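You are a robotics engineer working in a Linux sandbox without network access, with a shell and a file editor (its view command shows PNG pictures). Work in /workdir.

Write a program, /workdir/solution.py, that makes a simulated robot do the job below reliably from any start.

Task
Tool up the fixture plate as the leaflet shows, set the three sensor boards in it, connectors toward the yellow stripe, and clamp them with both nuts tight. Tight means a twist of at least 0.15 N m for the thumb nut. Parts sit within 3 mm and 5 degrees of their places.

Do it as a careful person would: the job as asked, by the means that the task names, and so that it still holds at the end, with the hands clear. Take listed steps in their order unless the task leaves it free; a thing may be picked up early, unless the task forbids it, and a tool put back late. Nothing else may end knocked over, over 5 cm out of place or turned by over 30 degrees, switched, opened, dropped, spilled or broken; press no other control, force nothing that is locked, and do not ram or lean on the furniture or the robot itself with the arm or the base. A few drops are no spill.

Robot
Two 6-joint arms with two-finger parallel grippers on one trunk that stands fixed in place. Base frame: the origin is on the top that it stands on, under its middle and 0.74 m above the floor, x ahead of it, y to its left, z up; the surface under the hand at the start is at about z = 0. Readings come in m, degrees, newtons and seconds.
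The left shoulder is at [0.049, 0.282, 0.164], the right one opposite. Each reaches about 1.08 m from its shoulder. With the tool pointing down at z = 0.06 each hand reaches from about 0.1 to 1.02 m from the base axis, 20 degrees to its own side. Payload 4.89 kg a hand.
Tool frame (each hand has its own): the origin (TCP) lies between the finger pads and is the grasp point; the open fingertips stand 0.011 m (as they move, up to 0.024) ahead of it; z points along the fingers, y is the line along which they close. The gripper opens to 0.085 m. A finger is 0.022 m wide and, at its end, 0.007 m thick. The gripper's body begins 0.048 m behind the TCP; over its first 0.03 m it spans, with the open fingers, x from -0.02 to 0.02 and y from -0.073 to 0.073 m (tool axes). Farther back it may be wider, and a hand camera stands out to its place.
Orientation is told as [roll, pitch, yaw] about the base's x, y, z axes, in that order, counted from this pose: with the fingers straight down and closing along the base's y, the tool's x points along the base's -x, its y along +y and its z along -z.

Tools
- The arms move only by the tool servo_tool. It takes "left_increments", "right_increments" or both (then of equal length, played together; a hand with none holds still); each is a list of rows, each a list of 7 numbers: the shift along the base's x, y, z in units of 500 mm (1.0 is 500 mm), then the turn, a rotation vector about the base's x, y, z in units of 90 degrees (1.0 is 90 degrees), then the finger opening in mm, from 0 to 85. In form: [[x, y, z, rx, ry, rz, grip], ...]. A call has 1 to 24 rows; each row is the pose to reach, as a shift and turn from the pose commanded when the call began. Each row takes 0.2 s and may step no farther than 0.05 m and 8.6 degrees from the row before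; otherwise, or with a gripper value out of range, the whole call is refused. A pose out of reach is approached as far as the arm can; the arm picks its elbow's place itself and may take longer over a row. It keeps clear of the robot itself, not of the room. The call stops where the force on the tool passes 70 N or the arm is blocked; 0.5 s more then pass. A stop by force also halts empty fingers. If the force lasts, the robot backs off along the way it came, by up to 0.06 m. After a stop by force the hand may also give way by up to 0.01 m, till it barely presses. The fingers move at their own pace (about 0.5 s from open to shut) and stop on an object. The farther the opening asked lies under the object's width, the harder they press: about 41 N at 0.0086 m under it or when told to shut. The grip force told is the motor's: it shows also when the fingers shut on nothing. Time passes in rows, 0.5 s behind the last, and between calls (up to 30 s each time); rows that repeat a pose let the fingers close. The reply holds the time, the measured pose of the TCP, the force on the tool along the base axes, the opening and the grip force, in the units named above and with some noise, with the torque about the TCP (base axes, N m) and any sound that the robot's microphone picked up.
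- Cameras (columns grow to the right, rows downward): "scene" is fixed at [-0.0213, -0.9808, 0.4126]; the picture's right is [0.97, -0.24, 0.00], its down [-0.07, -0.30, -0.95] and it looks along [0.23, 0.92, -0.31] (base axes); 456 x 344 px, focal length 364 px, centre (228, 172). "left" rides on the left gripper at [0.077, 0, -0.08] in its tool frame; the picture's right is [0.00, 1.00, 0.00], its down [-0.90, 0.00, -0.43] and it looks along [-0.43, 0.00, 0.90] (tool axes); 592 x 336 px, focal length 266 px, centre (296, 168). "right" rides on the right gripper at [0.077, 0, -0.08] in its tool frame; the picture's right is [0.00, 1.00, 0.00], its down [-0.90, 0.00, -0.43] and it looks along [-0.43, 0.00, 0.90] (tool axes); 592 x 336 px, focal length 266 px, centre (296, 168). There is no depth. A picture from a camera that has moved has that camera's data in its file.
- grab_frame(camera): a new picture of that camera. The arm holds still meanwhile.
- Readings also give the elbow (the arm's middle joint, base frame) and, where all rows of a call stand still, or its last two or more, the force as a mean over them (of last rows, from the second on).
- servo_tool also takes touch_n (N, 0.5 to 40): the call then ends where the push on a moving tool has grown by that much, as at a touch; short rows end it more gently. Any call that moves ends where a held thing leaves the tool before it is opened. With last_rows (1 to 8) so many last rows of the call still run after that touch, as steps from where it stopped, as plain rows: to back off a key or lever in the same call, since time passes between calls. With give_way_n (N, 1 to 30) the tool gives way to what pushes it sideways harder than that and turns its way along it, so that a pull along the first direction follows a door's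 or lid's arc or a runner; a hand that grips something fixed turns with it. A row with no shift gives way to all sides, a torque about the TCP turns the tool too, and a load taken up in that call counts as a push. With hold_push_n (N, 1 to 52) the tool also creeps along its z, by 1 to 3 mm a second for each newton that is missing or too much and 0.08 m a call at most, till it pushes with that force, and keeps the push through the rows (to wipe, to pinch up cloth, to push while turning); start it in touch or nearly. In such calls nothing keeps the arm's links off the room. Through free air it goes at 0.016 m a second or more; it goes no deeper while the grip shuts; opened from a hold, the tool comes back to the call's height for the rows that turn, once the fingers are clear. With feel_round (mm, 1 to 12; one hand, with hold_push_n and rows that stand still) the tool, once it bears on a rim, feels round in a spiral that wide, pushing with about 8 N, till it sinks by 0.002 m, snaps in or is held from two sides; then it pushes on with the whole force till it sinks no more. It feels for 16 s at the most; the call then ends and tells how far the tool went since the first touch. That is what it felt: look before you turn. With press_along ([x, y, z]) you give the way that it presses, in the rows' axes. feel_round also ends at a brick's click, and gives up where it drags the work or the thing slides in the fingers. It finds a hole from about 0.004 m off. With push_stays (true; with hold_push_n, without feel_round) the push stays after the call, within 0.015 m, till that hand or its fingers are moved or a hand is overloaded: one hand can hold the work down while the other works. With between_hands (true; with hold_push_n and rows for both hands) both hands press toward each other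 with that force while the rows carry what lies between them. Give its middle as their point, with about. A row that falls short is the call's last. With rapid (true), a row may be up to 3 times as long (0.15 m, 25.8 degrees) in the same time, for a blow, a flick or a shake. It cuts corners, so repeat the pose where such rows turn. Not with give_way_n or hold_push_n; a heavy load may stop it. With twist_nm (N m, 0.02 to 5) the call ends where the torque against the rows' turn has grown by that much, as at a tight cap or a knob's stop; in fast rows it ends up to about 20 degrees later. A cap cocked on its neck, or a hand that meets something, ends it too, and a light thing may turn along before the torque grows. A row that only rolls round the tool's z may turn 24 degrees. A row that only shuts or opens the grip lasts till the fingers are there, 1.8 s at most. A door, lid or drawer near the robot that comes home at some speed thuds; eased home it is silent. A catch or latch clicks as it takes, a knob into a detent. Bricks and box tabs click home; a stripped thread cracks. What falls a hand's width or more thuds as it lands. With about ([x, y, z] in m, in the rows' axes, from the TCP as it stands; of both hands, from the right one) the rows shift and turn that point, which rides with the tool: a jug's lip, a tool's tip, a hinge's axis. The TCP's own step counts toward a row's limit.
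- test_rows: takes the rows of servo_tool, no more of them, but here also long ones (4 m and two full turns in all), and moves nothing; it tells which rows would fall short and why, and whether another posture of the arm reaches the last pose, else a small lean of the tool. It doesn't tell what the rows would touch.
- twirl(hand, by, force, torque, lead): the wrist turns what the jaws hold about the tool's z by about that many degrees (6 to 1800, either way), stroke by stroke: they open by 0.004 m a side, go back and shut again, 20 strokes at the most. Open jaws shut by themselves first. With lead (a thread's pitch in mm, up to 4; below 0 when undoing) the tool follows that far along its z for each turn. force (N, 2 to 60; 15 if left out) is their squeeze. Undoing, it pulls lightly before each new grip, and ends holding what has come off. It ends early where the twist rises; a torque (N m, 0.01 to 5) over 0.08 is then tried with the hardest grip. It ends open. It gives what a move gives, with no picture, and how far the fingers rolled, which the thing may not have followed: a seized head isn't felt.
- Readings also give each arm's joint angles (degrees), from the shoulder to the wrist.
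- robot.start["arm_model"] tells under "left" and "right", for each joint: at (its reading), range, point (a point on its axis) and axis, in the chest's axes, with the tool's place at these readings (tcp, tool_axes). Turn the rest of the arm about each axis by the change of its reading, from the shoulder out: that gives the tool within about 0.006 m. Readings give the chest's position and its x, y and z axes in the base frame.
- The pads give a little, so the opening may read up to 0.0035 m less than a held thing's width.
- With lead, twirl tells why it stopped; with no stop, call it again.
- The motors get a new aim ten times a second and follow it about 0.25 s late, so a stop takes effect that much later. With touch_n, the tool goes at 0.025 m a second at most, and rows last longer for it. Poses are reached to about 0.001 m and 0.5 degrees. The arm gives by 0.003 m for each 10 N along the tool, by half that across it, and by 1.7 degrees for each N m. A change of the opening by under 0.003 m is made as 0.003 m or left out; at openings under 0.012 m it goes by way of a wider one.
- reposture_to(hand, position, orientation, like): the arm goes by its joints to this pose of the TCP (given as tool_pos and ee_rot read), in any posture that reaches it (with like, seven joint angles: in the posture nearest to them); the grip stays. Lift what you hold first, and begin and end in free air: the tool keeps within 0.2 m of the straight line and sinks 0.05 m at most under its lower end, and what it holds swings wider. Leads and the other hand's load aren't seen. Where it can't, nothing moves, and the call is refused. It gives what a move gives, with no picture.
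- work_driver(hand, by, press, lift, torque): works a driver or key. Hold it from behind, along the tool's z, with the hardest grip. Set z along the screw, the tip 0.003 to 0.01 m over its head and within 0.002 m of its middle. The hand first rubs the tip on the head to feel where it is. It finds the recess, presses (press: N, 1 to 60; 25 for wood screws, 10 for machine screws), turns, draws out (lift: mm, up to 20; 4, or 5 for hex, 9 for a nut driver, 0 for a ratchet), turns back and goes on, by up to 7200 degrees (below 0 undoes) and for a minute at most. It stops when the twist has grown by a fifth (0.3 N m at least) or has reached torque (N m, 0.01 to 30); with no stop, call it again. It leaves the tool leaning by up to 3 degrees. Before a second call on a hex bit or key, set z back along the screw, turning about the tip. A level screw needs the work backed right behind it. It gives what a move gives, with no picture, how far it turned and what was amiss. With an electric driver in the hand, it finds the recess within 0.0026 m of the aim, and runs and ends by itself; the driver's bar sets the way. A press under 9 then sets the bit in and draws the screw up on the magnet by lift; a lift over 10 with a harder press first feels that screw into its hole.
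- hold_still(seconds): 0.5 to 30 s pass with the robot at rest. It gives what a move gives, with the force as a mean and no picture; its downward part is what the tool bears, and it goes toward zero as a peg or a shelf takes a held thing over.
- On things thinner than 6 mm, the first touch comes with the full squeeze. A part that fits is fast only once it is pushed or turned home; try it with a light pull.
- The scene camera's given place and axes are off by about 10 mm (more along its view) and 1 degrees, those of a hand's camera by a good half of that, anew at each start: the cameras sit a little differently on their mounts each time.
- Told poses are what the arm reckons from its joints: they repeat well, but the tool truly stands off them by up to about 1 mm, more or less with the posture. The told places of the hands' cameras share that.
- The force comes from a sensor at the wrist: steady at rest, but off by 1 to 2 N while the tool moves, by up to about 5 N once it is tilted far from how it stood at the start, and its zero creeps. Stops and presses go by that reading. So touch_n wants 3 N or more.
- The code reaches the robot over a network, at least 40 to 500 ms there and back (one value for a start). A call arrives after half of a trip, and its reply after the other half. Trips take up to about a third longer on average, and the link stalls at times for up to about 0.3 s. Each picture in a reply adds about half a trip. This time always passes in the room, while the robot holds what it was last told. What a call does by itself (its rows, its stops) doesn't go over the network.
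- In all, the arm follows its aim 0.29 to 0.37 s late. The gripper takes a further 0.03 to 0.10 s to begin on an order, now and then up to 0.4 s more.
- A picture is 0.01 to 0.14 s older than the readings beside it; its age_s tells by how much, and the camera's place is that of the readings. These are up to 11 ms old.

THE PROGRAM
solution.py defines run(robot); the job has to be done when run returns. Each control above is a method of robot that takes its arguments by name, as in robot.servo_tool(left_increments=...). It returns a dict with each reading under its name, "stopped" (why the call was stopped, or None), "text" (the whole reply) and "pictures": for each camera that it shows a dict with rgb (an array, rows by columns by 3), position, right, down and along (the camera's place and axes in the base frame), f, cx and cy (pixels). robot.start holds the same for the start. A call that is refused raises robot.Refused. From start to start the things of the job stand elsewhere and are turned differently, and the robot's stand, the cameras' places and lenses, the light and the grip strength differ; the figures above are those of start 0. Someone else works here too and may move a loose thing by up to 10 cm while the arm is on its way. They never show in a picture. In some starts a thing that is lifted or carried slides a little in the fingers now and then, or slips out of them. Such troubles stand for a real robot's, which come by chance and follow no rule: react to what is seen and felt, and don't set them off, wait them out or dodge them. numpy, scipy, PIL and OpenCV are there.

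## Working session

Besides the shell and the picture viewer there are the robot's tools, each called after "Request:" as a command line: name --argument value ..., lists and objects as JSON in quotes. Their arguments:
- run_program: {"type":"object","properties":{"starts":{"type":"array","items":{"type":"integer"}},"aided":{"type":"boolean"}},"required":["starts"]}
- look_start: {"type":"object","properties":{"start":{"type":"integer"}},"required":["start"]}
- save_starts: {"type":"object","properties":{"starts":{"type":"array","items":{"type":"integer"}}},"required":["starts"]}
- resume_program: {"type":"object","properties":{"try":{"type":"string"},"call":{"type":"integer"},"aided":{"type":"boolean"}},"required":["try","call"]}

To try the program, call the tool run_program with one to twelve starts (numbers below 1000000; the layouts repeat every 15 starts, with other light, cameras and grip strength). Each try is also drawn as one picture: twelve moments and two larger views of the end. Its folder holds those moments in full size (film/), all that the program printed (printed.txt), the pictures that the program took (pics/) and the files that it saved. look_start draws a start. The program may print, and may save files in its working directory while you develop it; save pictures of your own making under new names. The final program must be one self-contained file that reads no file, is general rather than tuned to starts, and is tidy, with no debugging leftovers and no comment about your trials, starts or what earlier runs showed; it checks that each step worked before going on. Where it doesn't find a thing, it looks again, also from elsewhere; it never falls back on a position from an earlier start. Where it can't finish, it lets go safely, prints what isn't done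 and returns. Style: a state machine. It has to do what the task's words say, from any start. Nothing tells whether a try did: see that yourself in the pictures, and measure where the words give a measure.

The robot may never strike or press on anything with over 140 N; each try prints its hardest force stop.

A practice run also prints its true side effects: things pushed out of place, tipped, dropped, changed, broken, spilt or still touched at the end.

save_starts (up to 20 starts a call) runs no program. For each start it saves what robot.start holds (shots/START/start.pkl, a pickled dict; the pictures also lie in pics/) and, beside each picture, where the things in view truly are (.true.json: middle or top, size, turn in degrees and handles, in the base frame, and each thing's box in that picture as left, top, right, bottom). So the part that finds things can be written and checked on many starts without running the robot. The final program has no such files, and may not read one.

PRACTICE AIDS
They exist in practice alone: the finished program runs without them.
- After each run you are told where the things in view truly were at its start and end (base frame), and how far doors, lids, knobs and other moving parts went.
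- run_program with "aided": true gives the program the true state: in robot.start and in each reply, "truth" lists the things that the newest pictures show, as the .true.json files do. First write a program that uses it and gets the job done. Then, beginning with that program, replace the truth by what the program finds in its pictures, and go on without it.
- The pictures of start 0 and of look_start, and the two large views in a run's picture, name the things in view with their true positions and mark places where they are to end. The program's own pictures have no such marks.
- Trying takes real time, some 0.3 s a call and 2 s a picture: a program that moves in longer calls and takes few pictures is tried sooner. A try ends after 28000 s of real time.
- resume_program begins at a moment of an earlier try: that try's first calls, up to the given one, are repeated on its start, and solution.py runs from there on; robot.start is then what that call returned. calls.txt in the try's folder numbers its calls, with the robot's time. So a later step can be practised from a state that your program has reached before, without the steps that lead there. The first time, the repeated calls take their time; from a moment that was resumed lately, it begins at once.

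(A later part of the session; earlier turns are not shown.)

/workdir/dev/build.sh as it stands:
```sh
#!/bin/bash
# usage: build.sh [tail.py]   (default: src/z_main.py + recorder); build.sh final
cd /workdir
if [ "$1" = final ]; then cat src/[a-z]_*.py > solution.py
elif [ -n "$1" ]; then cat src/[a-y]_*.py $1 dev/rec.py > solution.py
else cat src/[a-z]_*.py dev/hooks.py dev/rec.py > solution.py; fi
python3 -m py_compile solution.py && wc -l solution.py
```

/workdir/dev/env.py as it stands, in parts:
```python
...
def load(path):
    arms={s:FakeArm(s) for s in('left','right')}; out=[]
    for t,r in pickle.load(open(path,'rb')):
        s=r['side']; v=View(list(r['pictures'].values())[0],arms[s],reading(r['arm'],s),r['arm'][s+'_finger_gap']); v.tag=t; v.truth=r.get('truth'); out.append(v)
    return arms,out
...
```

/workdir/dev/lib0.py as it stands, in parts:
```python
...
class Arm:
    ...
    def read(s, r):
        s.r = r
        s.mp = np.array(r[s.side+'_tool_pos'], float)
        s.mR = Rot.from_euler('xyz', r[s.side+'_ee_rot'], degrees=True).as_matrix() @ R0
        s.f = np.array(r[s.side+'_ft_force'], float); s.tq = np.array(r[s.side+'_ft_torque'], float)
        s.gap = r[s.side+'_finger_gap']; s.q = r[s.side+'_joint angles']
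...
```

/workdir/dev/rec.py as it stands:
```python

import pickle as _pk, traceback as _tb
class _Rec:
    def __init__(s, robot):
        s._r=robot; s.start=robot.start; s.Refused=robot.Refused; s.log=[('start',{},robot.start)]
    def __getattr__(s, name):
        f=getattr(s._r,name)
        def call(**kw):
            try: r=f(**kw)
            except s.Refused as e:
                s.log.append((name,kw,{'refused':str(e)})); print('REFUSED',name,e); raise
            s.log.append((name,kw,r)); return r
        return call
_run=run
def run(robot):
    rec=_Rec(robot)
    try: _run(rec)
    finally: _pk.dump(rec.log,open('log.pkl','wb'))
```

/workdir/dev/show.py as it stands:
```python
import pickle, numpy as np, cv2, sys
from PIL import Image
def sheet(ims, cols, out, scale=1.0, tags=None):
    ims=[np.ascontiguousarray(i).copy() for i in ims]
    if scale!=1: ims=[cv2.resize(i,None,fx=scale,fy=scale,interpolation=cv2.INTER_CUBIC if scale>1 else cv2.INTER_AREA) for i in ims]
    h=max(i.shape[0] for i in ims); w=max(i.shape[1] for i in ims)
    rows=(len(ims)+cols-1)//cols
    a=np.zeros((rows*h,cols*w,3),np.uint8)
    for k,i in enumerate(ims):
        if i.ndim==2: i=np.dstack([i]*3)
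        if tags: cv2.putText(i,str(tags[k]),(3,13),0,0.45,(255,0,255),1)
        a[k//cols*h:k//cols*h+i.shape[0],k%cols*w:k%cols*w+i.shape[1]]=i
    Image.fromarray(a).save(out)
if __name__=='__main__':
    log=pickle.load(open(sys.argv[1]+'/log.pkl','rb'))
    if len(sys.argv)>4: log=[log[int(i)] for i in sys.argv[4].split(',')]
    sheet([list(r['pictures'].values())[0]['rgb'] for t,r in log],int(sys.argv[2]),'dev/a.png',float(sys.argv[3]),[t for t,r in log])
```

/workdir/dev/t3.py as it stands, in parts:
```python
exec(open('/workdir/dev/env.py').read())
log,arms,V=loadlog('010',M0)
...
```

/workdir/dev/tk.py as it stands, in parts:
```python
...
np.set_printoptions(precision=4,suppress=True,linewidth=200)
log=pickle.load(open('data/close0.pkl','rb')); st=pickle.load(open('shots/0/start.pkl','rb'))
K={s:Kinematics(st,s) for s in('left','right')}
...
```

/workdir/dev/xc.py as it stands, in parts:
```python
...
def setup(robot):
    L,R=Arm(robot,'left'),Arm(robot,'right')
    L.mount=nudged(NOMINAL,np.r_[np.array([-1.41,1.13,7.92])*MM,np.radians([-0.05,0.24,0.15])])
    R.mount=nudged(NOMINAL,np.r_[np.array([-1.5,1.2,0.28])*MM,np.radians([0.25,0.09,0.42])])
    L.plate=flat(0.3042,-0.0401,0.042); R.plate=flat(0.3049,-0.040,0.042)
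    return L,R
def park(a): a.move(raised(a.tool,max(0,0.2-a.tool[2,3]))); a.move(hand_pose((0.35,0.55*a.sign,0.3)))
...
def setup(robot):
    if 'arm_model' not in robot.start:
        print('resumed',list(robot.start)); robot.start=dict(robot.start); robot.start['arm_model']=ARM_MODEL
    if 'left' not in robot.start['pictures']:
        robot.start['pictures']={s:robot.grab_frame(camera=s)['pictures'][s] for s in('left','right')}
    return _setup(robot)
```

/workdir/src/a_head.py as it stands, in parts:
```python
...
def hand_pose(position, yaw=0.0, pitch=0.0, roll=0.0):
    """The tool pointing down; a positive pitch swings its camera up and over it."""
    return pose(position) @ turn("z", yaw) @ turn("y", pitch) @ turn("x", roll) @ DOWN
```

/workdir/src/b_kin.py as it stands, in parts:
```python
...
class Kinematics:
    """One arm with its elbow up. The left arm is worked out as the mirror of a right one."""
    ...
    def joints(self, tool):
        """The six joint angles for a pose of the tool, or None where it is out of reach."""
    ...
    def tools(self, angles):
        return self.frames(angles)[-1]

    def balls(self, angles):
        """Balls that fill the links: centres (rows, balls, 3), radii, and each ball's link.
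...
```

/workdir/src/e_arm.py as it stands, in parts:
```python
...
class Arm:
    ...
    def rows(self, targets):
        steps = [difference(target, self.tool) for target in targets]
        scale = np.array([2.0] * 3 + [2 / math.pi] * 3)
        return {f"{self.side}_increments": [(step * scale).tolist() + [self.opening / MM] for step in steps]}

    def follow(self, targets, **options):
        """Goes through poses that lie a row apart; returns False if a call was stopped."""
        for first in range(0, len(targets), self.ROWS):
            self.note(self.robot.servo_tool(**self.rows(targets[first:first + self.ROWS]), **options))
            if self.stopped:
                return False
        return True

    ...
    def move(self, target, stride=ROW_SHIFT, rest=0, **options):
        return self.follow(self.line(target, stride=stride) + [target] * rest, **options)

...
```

```bash
cd /workdir && cat dev/xc.py - > dev/x5.py <<'E'
def run(robot):
    L,R=setup(robot); rng=np.random.default_rng(0); out=[]
    for a in (L,R): a.move(hand_pose((a.tool[0,3]-0.05,a.tool[1,3],0.4))); park(a)
    def sample(a,other,centre,rmax,n):
        k=a.kinematics; done=0
        while done<n:
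            r=rng.uniform(0.06,rmax); b=rng.uniform(-math.pi,math.pi); p=np.array([centre[0]+r*math.cos(b),centre[1]+r*math.sin(b),rng.choice([0.03,0.03,rng.uniform(0.03,0.3)])])
            if p[0]<-0.05: continue
            T=hand_pose(p,rng.uniform(-180,180),rng.choice([0,rng.uniform(-25,55)]))
            q=k.joints(T)
            if q is None: continue
            t=np.r_[np.linspace(0,0.7,8)[1:],np.linspace(0.7,1,18)[1:]]
            Q=a.angles+(q-a.angles)*t[:,None]
            try: rep=robot._r.test_rows(**a.rows(k.tools(Q)))
            except robot.Refused as e: print(e); continue
            out.append((a.side,Q,other.angles,rep['text'])); done+=1
    sample(R,L,(0.06,-0.42),0.36,260)
    sample(R,L,(0.0,0.0),0.25,120)
    for q1 in (-60,-130):
        k=R.kinematics; q=np.array([q1,-10,95,85,90,0.]); R.follow(list(k.tools(R.angles+(q-R.angles)*np.linspace(0,1,30)[1:,None])))
        sample(L,R,(0.06,-0.42),0.36,70)
    pickle.dump(out,open('lim.pkl','wb'))
    for o in out[:4]: print(o[3])
E
dev/build.sh dev/x5.py
```

```text
809 solution.py
```

Request:
run_program --starts '[0]' --aided true

```text
start 0: the program ran to its end; ended at 188 s after 530 calls; force stops 0; side effects: none; picture: runs/018_start0/film.png
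truly, at the start (base frame, m): stop block middle [0.369, 0.203, 0.011], turned 153.0 degrees; sensor board middle [0.287, 0.456, 0.006], turned -47.0 degrees; support pin middle [0.37, -0.32, 0.012], turned 98.0 degrees; stop block middle [0.54, 0.203, 0.011], turned 36.0 degrees; stop block middle [0.452, 0.247, 0.011], turned 107.0 degrees; support pin middle [0.441, -0.493, 0.012], turned 16.0 degrees; stop block middle [0.356, 0.31, 0.011], turned 25.0 degrees; stop block middle [0.46, 0.388, 0.011], turned -97.0 degrees; sensor board middle [0.479, 0.054, 0.006], turned -29.0 degrees; hold-down bar middle [0.369, -0.235, 0.008], turned 3.0 degrees; spacer sleeve middle [0.431, -0.393, 0.01], turned 115.0 degrees; spacer sleeve middle [0.45, -0.156, 0.01], turned 66.0 degrees; thumb nut middle [0.347, -0.382, 0.01], turned -109.0 degrees; thumb nut middle [0.408, -0.064, 0.01], turned 159.0 degrees; leaflet middle [0.639, -0.078, 0.133], turned -89.0 degrees; black antistatic tote middle [0.61, 0.39, 0.028], turned -90.0 degrees
truly, at the end (base frame, m): stop block middle [0.369, 0.203, 0.011], turned 153.0 degrees; sensor board middle [0.287, 0.456, 0.006], turned -47.0 degrees; support pin middle [0.37, -0.32, 0.012], turned 98.0 degrees; stop block middle [0.54, 0.203, 0.011], turned 36.0 degrees; stop block middle [0.452, 0.247, 0.011], turned 107.0 degrees; support pin middle [0.441, -0.493, 0.012], turned 16.0 degrees; stop block middle [0.356, 0.31, 0.011], turned 25.0 degrees; stop block middle [0.46, 0.388, 0.011], turned -97.0 degrees; sensor board middle [0.479, 0.054, 0.006], turned -29.0 degrees; hold-down bar middle [0.369, -0.235, 0.008], turned 3.0 degrees; spacer sleeve middle [0.431, -0.393, 0.01], turned 115.0 degrees; spacer sleeve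 middle [0.45, -0.156, 0.01], turned 66.0 degrees; thumb nut middle [0.347, -0.382, 0.01], turned -109.0 degrees; thumb nut middle [0.408, -0.064, 0.01], turned 159.0 degrees; board rest middle [0.265, 0.28, 0.009], turned -90.0 degrees; black antistatic tote middle [0.61, 0.39, 0.028], turned -90.0 degrees
right hand would fall short: row 9, 10, 11, 12, 13, 14, 15, 16, 17, 18, 19, 20, 21, 22, 23, 24 (row 9: joint 6 at its end (1 is at the shoulder); short by 0.003 m and 100.0 degrees; another posture of the arm reaches the last pose)
every row is in reach
every row is in reach
every row is in reach
```

```bash
cd /workdir && cp runs/018_start0/lim.pkl data/ && cat > dev/t4.py <<'E'
exec(open('/workdir/dev/env.py').read())
import re,collections
out=pickle.load(open('data/lim.pkl','rb')); S=pickle.load(open('shots/0/start.pkl','rb')); K={s:Kinematics(S,s) for s in('left','right')}
C=collections.Counter(); rec=[]
for i,(s,Q,o,t) in enumerate(out):
    m=re.search(r'\(row (\d+): (.*?); short by ([\d.]+) m and ([\d.]+) deg',t)
    g=0 if i<260 else 1 if i<380 else 2
    C[g,m.group(2) if m else t[:40]]+=1
    rec.append((g,s,Q,o,int(m.group(1))-1 if m else 24,m.group(2) if m else '',float(m.group(3)) if m else 0))
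for k in sorted(C): print(k,C[k])
pickle.dump(rec,open('data/lim2.pkl','wb'))
for g,s,Q,o,n,why,d in rec:
    if 'joint' in why and g==0: print(n,why[:8],Q[0].round(),Q[n-1].round(),Q[n].round())
    if len([1 for r in rec[:40]])and rec.index((g,s,Q,o,n,why,d)) if False else False: break
E
python3 dev/t4.py | head -50
```

```text
(0, 'every row is in reach') 169
(0, 'joint 6 at its end (1 is at the shoulder)') 37
(0, "the arm would meet the robot's body") 54
(1, 'every row is in reach') 51
(1, 'joint 6 at its end (1 is at the shoulder)') 18
(1, 'the arm would meet the other arm') 23
(1, "the arm would meet the robot's body") 28
(2, 'every row is in reach') 34
(2, 'joint 6 at its end (1 is at the shoulder)') 19
(2, 'the arm would meet the other arm') 81
(2, "the arm would meet the robot's body") 6
8 joint 6  [-56. -28. 122.  94.  90. -31.] [-97. -23. 147. 124.  90.  81.] [-98. -23. 148. 125.  90.  84.]
16 joint 6  [-52. -26. 121.  96.  89. -31.] [-74.  -8. 148. 145.  83. 104.] [-74.  -8. 148. 146.  83. 107.]
11 joint 6  [-38. -28. 118.  90.  90. -61.] [  40.  -26.  121.   95.   90. -138.] [  42.  -26.  121.   95.   90. -140.]
6 joint 6  [-56. -31. 119.  87.  90. -30.] [-87. -45. 122.  77.  90.  68.] [-94. -48. 123.  75.  90.  87.]
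13 joint 6  [-37. -28. 122.  94.  90. -59.] [  48.  -23.  151.  128.   90. -131.] [  50.  -23.  151.  129.   90. -133.]
22 joint 6  [-58. -28. 122.  94.  90. -40.] [-137.  -21.  157.  136.   90.   41.] [-138.  -20.  157.  137.   90.   43.]
20 joint 6  [-52. -28. 122.  94.  90. -33.] [-75. -19. 154. 135.  90. 104.] [-76. -19. 155. 136.  90. 107.]
12 joint 6  [-34. -31. 121.  92.  92. -57.] [  72.  -45.  142.  108.  108. -107.] [  75.  -45.  143.  109.  108. -108.]
6 joint 6  [-58. -31. 120.  87.  91. -30.] [-99. -44. 130.  76.  98.  64.] [-107.  -47.  132.   74.  100.   83.]
8 joint 6  [-52. -28. 119.  90.  90. -28.] [-71. -23. 125.  92.  92. 107.] [-72. -23. 125.  92.  92. 110.]
6 joint 6  [-58. -30. 122.  91.  90. -28.] [-100.  -38.  141.  103.   90.   77.] [-109.  -39.  145.  106.   90.   99.]
9 joint 6  [-54. -29. 122.  94.  90. -30.] [-82. -28. 149. 122.  90.  93.] [-83. -28. 150. 122.  90.  97.]
22 joint 6  [-51. -29. 118.  89.  90. -33.] [-70. -32. 122.  90.  90. 109.] [-70. -32. 122.  90.  90. 112.]
15 joint 6  [-58. -28. 122.  94.  90. -37.] [-125.  -21.  152.  130.   90.   53.] [-126.  -21.  152.  131.   90.   55.]
21 joint 6  [-59. -26. 120.  92.  88. -41.] [-142.   -2.  143.  114.   68.   32.] [-144.   -2.  143.  115.   68.   33.]
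18 joint 6  [-38. -29. 120.  91.  90. -58.] [  49.  -31.  141.  110.   90. -130.] [  51.  -31.  142.  111.   90. -132.]
6 joint 6  [-58. -28. 122.  92.  91. -30.] [-104.  -25.  141.  106.   98.   66.] [-113.  -24.  145.  109.   99.   85.]
20 joint 6  [-47. -26. 120.  92.  90. -28.] [-27.  -6. 141. 113.  95. 153.] [-26.  -6. 141. 113.  95. 157.]
16 joint 6  [-57. -27. 122.  95.  91. -36.] [-115.  -16.  152.  137.  102.   64.] [-116.  -15.  152.  138.  102.   66.]
5 joint 6  [-60. -31. 118.  87.  90. -28.] [-102.  -39.  121.   79.   91.   58.] [-113.  -41.  121.   76.   91.   80.]
10 joint 6  [-60. -28. 122.  93.  88. -37.] [-132.  -24.  150.  122.   74.   44.] [-134.  -24.  151.  123.   74.   47.]
13 joint 6  [-55. -27. 121.  94.  90. -32.] [-92. -14. 146. 132.  90.  87.] [-93. -14. 147. 133.  90.  90.]
6 joint 6  [-56. -26. 122.  97.  89. -28.] [-92. -14. 142. 138.  87.  79.] [-99. -12. 146. 146.  87. 100.]
19 joint 6  [-51. -26. 121.  93.  91. -31.] [-66.  -6. 143. 129.  99. 115.] [-66.  -6. 144. 130. 100. 118.]
16 joint 6  [-49. -27. 121.  94.  90. -29.] [-49. -12. 147. 135.  90. 128.] [-49. -12. 148. 136.  90. 131.]
17 joint 6  [-49. -26. 121.  95.  90. -29.] [-49.  -6. 143. 137.  90. 129.] [-49.  -6. 144. 138.  90. 133.]
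15 joint 6  [-51. -28. 122.  94.  90. -30.] [-65. -26. 153. 128.  90. 115.] [-65. -26. 154. 128.  90. 119.]
17 joint 6  [-56. -31. 121.  89.  87. -35.] [-106.  -53.  143.   90.   63.   74.] [-107.  -54.  143.   90.   62.   76.]
15 joint 6  [-38. -28. 122.  94.  90. -59.] [  44.  -20.  151.  129.   89. -134.] [  46.  -20.  151.  130.   89. -136.]
14 joint 6  [-37. -32. 120.  89.  90. -59.] [  52.  -52.  136.   84.   91. -127.] [  54.  -53.  136.   84.   91. -128.]
13 joint 6  [-56. -32. 119.  86.  91. -34.] [-106.  -54.  124.   68.  100.   73.] [-107.  -54.  124.   67.  100.   76.]
23 joint 6  [-54. -27. 122.  94.  90. -36.] [-95. -15. 155. 140.  90.  82.] [-95. -15. 156. 141.  90.  85.]
7 joint 6  [-53. -26. 121.  95.  90. -28.] [-77. -13. 140. 127.  90. 101.] [-77. -12. 140. 128.  90. 105.]
5 joint 6  [-58. -30. 118.  86.  90. -28.] [-93. -37. 120.  75.  92.  59.] [-102.  -38.  121.   72.   92.   80.]
8 joint 6  [-57. -29. 120.  91.  90. -33.] [-107.  -29.  131.  102.   90.   70.] [-109.  -29.  131.  102.   90.   73.]
19 joint 6  [-50. -26. 122.  97.  88. -31.] [-59.  -7. 157. 164.  76. 120.] [-59.  -7. 158. 165.  76. 123.]
6 joint 6  [-54. -26. 121.  95.  90. -28.] [-79. -13. 136. 127.  89.  78.] [-84. -10. 139. 134.  89.  99.]
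```

```bash
cd /workdir && cat > dev/t4.py <<'E'
exec(open('/workdir/dev/env.py').read())
rec=pickle.load(open('data/lim2.pkl','rb')); S=pickle.load(open('shots/0/start.pkl','rb')); K={s:Kinematics(S,s) for s in('left','right')}
HB=np.array([[0,0,-0.12,0.045],[0,0,-0.08,0.045],[0,0.045,-0.06,0.028],[0,-0.045,-0.06,0.028],[0,0.045,-0.01,0.018],[0,-0.045,-0.01,0.018],[0.07,0,-0.095,0.03]])
def allballs(s,Q):
    k=K[s]; c,r,l=k.balls(Q); T=k.tools(Q); h=np.einsum('nij,bj->nbi',T[:,:3,:3],HB[:,:3])+T[:,None,:3,3]
    return np.concatenate([c,h],1),np.r_[r,HB[:,3]],np.r_[l,6,6,7,7,7,7,8]
def gaps(s,Q,o):
    c,r,l=allballs(s,Q); D=np.linalg.norm(c[:,:,None]-c[:,None],axis=-1)-r[:,None]-r
    f=lambda A,B:D[:,np.isin(l,A)][:,:,np.isin(l,B)].min((1,2))
    c2,r2,l2=allballs('left' if s=='right' else 'right',o); E=np.linalg.norm(c[:,:,None]-c2[:,None],axis=-1)-r[:,None]-r2
    mast=lambda A:(np.linalg.norm(c[...,:2],axis=-1)-r)[:,np.isin(l,A)].min(1)
    return np.stack([f([4],[0,1]),f([4],[2]),f([5],[0,1]),f([5],[2]),f([6,7],[0,1]),f([6,7],[2]),f([8],[0,1]),f([8],[2]),f([8],[3]),mast([3,4,5]),mast([6,7,8]),E[:,l<6].min((1,2)),E[:,l>=6].min((1,2))],1)*1000
names='w-sh w-up f-sh f-up h-sh h-up c-sh c-up c-fo mastA mastH othA othH'.split()
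ok=np.vstack([gaps(s,Q[:n],o) for g,s,Q,o,n,why,d in rec if n>0])
print(names); print('min ok',ok.min(0).round()); print('1% ok',np.percentile(ok,0.5,axis=0).round())
for g,s,Q,o,n,why,d in rec:
    if 'meet' in why and (g<2 or len(sys.argv)>1):
        G=gaps(s,Q[n:n+1],o)[0]; m=G-ok.min(0); j=m.argmin()
        if m[j]>int(8): print(g,why[-10:],d,names[j],round(m[j]),G.round().astype(int),Q[n].round().astype(int),K[s].tools(Q[n])[0,:3,3].round(2))
print(sum('meet' in r[5] for r in rec))
pickle.dump(0,open('/tmp/x','wb'))
E
python3 dev/t4.py | head -70
```

```text
['w-sh', 'w-up', 'f-sh', 'f-up', 'h-sh', 'h-up', 'c-sh', 'c-up', 'c-fo', 'mastA', 'mastH', 'othA', 'othH']
min ok [ 35.  36.  44.  57.  23.  35.   1.  25.  15. -31.   3.  -3.   2.]
1% ok [45. 47. 81. 92. 33. 45. 30. 46. 32. 18. 44. 29. 31.]
0 bot's body 0.01 h-up 10 [115 117 101 111  34  45 111 126 202 256 269 380 402] [  5 -52 147  95  90 109] [ 0.2  -0.27  0.15]
0 bot's body 0.023 mastA 27 [188 177 137 147  60  77  78  82 127  -5 432 140 556] [-70 -59 136  76  90   1] [ 0.23 -0.48  0.23]
0 bot's body 0.009 f-up 24 [ 61  65  72  81  54  64 136 147 183 241 206 397 421] [  20  -27  156  108   85 -163] [ 0.12 -0.23  0.04]
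0 bot's body 0.008 h-sh 18 [ 59  57  96 113  41  94  58 114  41 285 516 391 744] [-80 -11 157 120 122 -48] [ 0.09 -0.56  0.03]
0 bot's body 0.011 h-sh 17 [166 160 126 136  40  53  68  84 105  -2 457 136 595] [-67 -57 139  82  90 -38] [ 0.24 -0.49  0.21]
1  other arm 0.013 othA 24 [409 283 456 393 409 387 427 373 203 102  84  21  97] [ 70  32 102 103  54  44] [-0.03  0.14  0.04]
1  other arm 0.008 othH 16 [463 291 520 394 479 424 470 402 162 104 154  39  18] [ 65  12  91 105  93  47] [0.2  0.16 0.25]
1 bot's body 0.004 mastH 23 [152 136 231 241 207 217 217 235 106  29  25 221 277] [ 73  -3 143 140  90 -70] [ 0.03 -0.06  0.05]
1  other arm 0.025 othH 8 [472 291 516 398 488 416 444 366 127  81 122  22  10] [67  9 89 98 90  0] [0.16 0.15 0.29]
1  other arm 0.013 othH 14 [467 291 509 399 472 412 439 365 141  82 112  34  16] [65  8 90 97 90 17] [0.16 0.13 0.29]
1  other arm 0.008 othA 21 [370 272 456 369 425 412 490 466 133  58 135  18  51] [  70   20  108  128   90 -112] [0.13 0.15 0.08]
1 bot's body 0.006 c-fo 16 [158 140 218 235 169 207 196 239  31   8  83 237 312] [ 77   3 142 128 129 -60] [ 0.14 -0.15  0.06]
1 bot's body 0.003 mastH 35 [268 220 361 321 353 355 429 431 203  23  38 109 134] [ 70  15 125 140  90 142] [0.09 0.06 0.03]
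1  other arm 0.006 othH 29 [474 291 505 400 459 408 441 362 165 110 168  39  31] [61 30 89 94 74 19] [0.15 0.16 0.09]
1 bot's body 0.014 mastH 20 [153 136 231 241 205 215 257 275 126  35  23 218 274] [  71   -3  143  140   90 -103] [ 0.04 -0.06  0.05]
1  other arm 0.004 mastH 32 [356 269 343 324 257 264 283 272  80   8  35  50 158] [ 73  -2 110  83 105 -30] [ 0.09 -0.06  0.21]
1  other arm 0.009 othH 16 [450 291 521 388 503 433 460 398 111 125 191  19  18] [ 66  20  94 114  90 -24] [0.19 0.19 0.16]
1 bot's body 0.009 mastH 8 [298 238 387 339 377 373 340 340 156  -6  11  80 139] [ 75  16 120 136  90  35] [0.06 0.09 0.05]
1 bot's body 0.018 mastA 55 [382 277 478 367 455 426 460 428 180  24 100  54 117] [ 84  27 106 133  90  63] [-0.01  0.17  0.04]
1  other arm 0.019 othH 10 [374 275 476 362 457 426 524 484 210 131 196  76  12] [ 61  23 107 136  85 119] [0.21 0.17 0.07]
1 bot's body 0.012 mastH 26 [206 178 296 284 292 300 378 387 194  52  29 168 173] [ 66   8 135 143  90 170] [ 0.1  -0.    0.03]
1 bot's body 0.016 mastH 22 [220 189 329 283 325 333 382 386 218  46  24 154 153] [ 67  12 132 155  76 114] [0.07 0.08 0.05]
1  other arm 0.02 othA 24 [366 272 472 355 455 425 507 470 106  37 148  21  54] [  75   28  109  141  104 -107] [0.15 0.16 0.03]
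1 bot's body 0.011 mastH 42 [266 218 278 282 230 241 217 224 168 117  44 200 243] [ 53  14 126 103  73  21] [ 0.07 -0.06  0.03]
1 bot's body 0.018 mastH 19 [270 222 361 324 333 341 370 376 194  -2  22 107 161] [ 74  14 125 139  90  87] [0.06 0.06 0.04]
1 bot's body 0.014 mastH 26 [136 122 218 228 214 224 168 179 148  61  29 232 285] [ 66  -2 145 143  90  25] [ 0.07 -0.07  0.03]
1 bot's body 0.004 mastH 18 [240 202 331 306 327 330 274 282 134  19  20 133 189] [ 71  11 129 141  90  10] [0.07 0.03 0.04]
1 bot's body 0.004 mastH 46 [140 127 248 230 247 263 278 285 232 126  48 244 192] [ 44  16 144 161  41  85] [0.09 0.05 0.04]
1 bot's body 0.005 mastH 44 [120 111 230 204 245 252 277 278 237 126  46 255 200] [ 43  23 147 175  38  96] [0.09 0.05 0.03]
1 bot's body 0.005 w-up 31 [ 73  68 170 177 147 184 184 228  67 113  72 347 360] [ 91  -3 154 156 121 -92] [ 0.04 -0.14  0.04]
192
```

```bash
cd /workdir
cat > dev/t5.py <<'E'
exec(open('/workdir/dev/env.py').read())
T=json.load(open('data/truth.json'))
print(type(T), list(T)[:3] if isinstance(T,dict) else len(T)); print(T['0'][:2] if isinstance(T,dict) else T[0][:2])
for L in range(15):
    arms,V=load(f'data/survey{L}.pkl')
    for s in arms:
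        px=np.vstack([v.rgb[:220].reshape(-1,3)[::7] for v in V if v.arm.side==s]).astype(float); R,G,B=px.T
        blue=px[(B>R*1.15)&(B>60)]; red=px[(R>1.8*G)&(R>60)]; yel=px[(R>1.8*B)&(G>1.6*B)&(R>100)]; gr=px[(G>1.3*R)&(G>1.2*B)&(G>40)]; wh=px[(px.min(1)>170)&(px.max(1)<250)]
        print(L,s[0],*[np.median(a,0).astype(int) if len(a) else '-' for a in (blue,red,yel,gr,wh)],round(len(blue)/len(px),2))
E
python3 dev/t5.py
```

```text
<class 'dict'> ['0', '1', '2']
[{'name': 'stop block', 'centre': [0.116, 0.295, 0.011], 'size': [0.06, 0.026, 0.021], 'yaw': -84.0, 'tilt': 0, 'foot_top_z': [0.0, 0.021]}, {'name': 'stop block', 'centre': [0.369, 0.203, 0.011], 'size': [0.06, 0.026, 0.021], 'yaw': 153.0, 'tilt': 0, 'foot_top_z': [0.0, 0.021]}]
0 l [113 146 173] [157  51  46] [254 232  70] [48 89 53] [234 216 180] 0.48
0 r [103 132 155] [138  41  36] [236 196  48] [45 80 49] [217 207 188] 0.53
1 l [ 82 108 128] [151  50  44] [205 172  45] [30 67 37] [208 201 180] 0.48
1 r [ 75 103 124] [126  36  30] [177 152  41] [16 57 28] [203 203 188] 0.61
2 l [ 77 104 126] [140  51  48] [204 178  59] [29 60 35] [193 193 177] 0.47
2 r [ 71  91 102] [124  38  32] [176 143  49] [26 63 31] [214 205 178] 0.57
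3 l [ 88 113 135] [136  43  39] [223 183  51] [30 65 37] [217 206 189] 0.46
3 r [ 83 118 148] [106  34  33] [196 174  47] [29 72 44] [193 202 193] 0.59
4 l [ 75 100 126] [128  47  46] [208 173  48] [31 58 39] [189 187 179] 0.47
4 r [ 77 101 122] [128  44  41] [197 164  55] [41 76 48] [215 208 190] 0.58
5 l [ 94 119 145] [184  64  59] [252 229  75] [38 68 43] [224 206 180] 0.48
5 r [ 92 116 136] [122  32  27] [190 156  46] [19 54 27] [215 202 186] 0.57
6 l [ 86 113 139] [148  51  47] [210 177  54] [33 68 41] [202 195 183] 0.5
6 r [ 98 133 165] [149  47  44] [234 201  61] [34 86 50] [204 205 196] 0.6
7 l [ 96 117 133] [153  50  43] [230 183  56] [33 69 36] [225 209 183] 0.5
7 r [113 129 140] [166  46  38] [250 195  47] [39 80 39] [244 208 175] 0.53
8 l [100 127 147] [165  57  50] [227 188  53] [43 81 46] [220 208 183] 0.48
8 r [117 144 163] [168  51  43] [231 184  55] [54 91 52] [231 211 184] 0.6
9 l [102 126 149] [174  57  50] [247 203  64] [38 71 44] [226 211 181] 0.6
9 r [ 85 114 135] [113  30  26] [212 179  55] [32 65 39] [201 199 180] 0.52
10 l [104 135 169] [155  53  51] [250 213  71] [38 76 48] [215 203 192] 0.59
10 r [ 94 123 152] [143  45  43] [225 189  51] [34 69 42] [202 194 186] 0.55
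11 l [ 90 110 121] [128  36  29] [198 157  49] [42 80 41] [231 212 179] 0.47
11 r [102 121 131] [136  36  28] [219 171  42] [34 85 39] [239 213 178] 0.58
12 l [109 142 173] [175  61  58] [253 235  75] [44 88 54] [228 216 190] 0.49
12 r [114 155 188] [168  54  50] [251 220  69] [55 94 65] [211 213 200] 0.59
13 l [ 78 108 131] [139  50  47] [223 194  50] [39 82 49] [196 196 176] 0.5
13 r [ 74  96 114] [138  48  45] [210 173  40] [25 71 36] [203 195 175] 0.57
14 l [ 81 102 114] [138  45  38] [210 167  39] [32 60 32] [212 198 173] 0.48
14 r [ 76  97 110] [111  30  23] [181 148  40] [25 57 29] [209 200 180] 0.59
```

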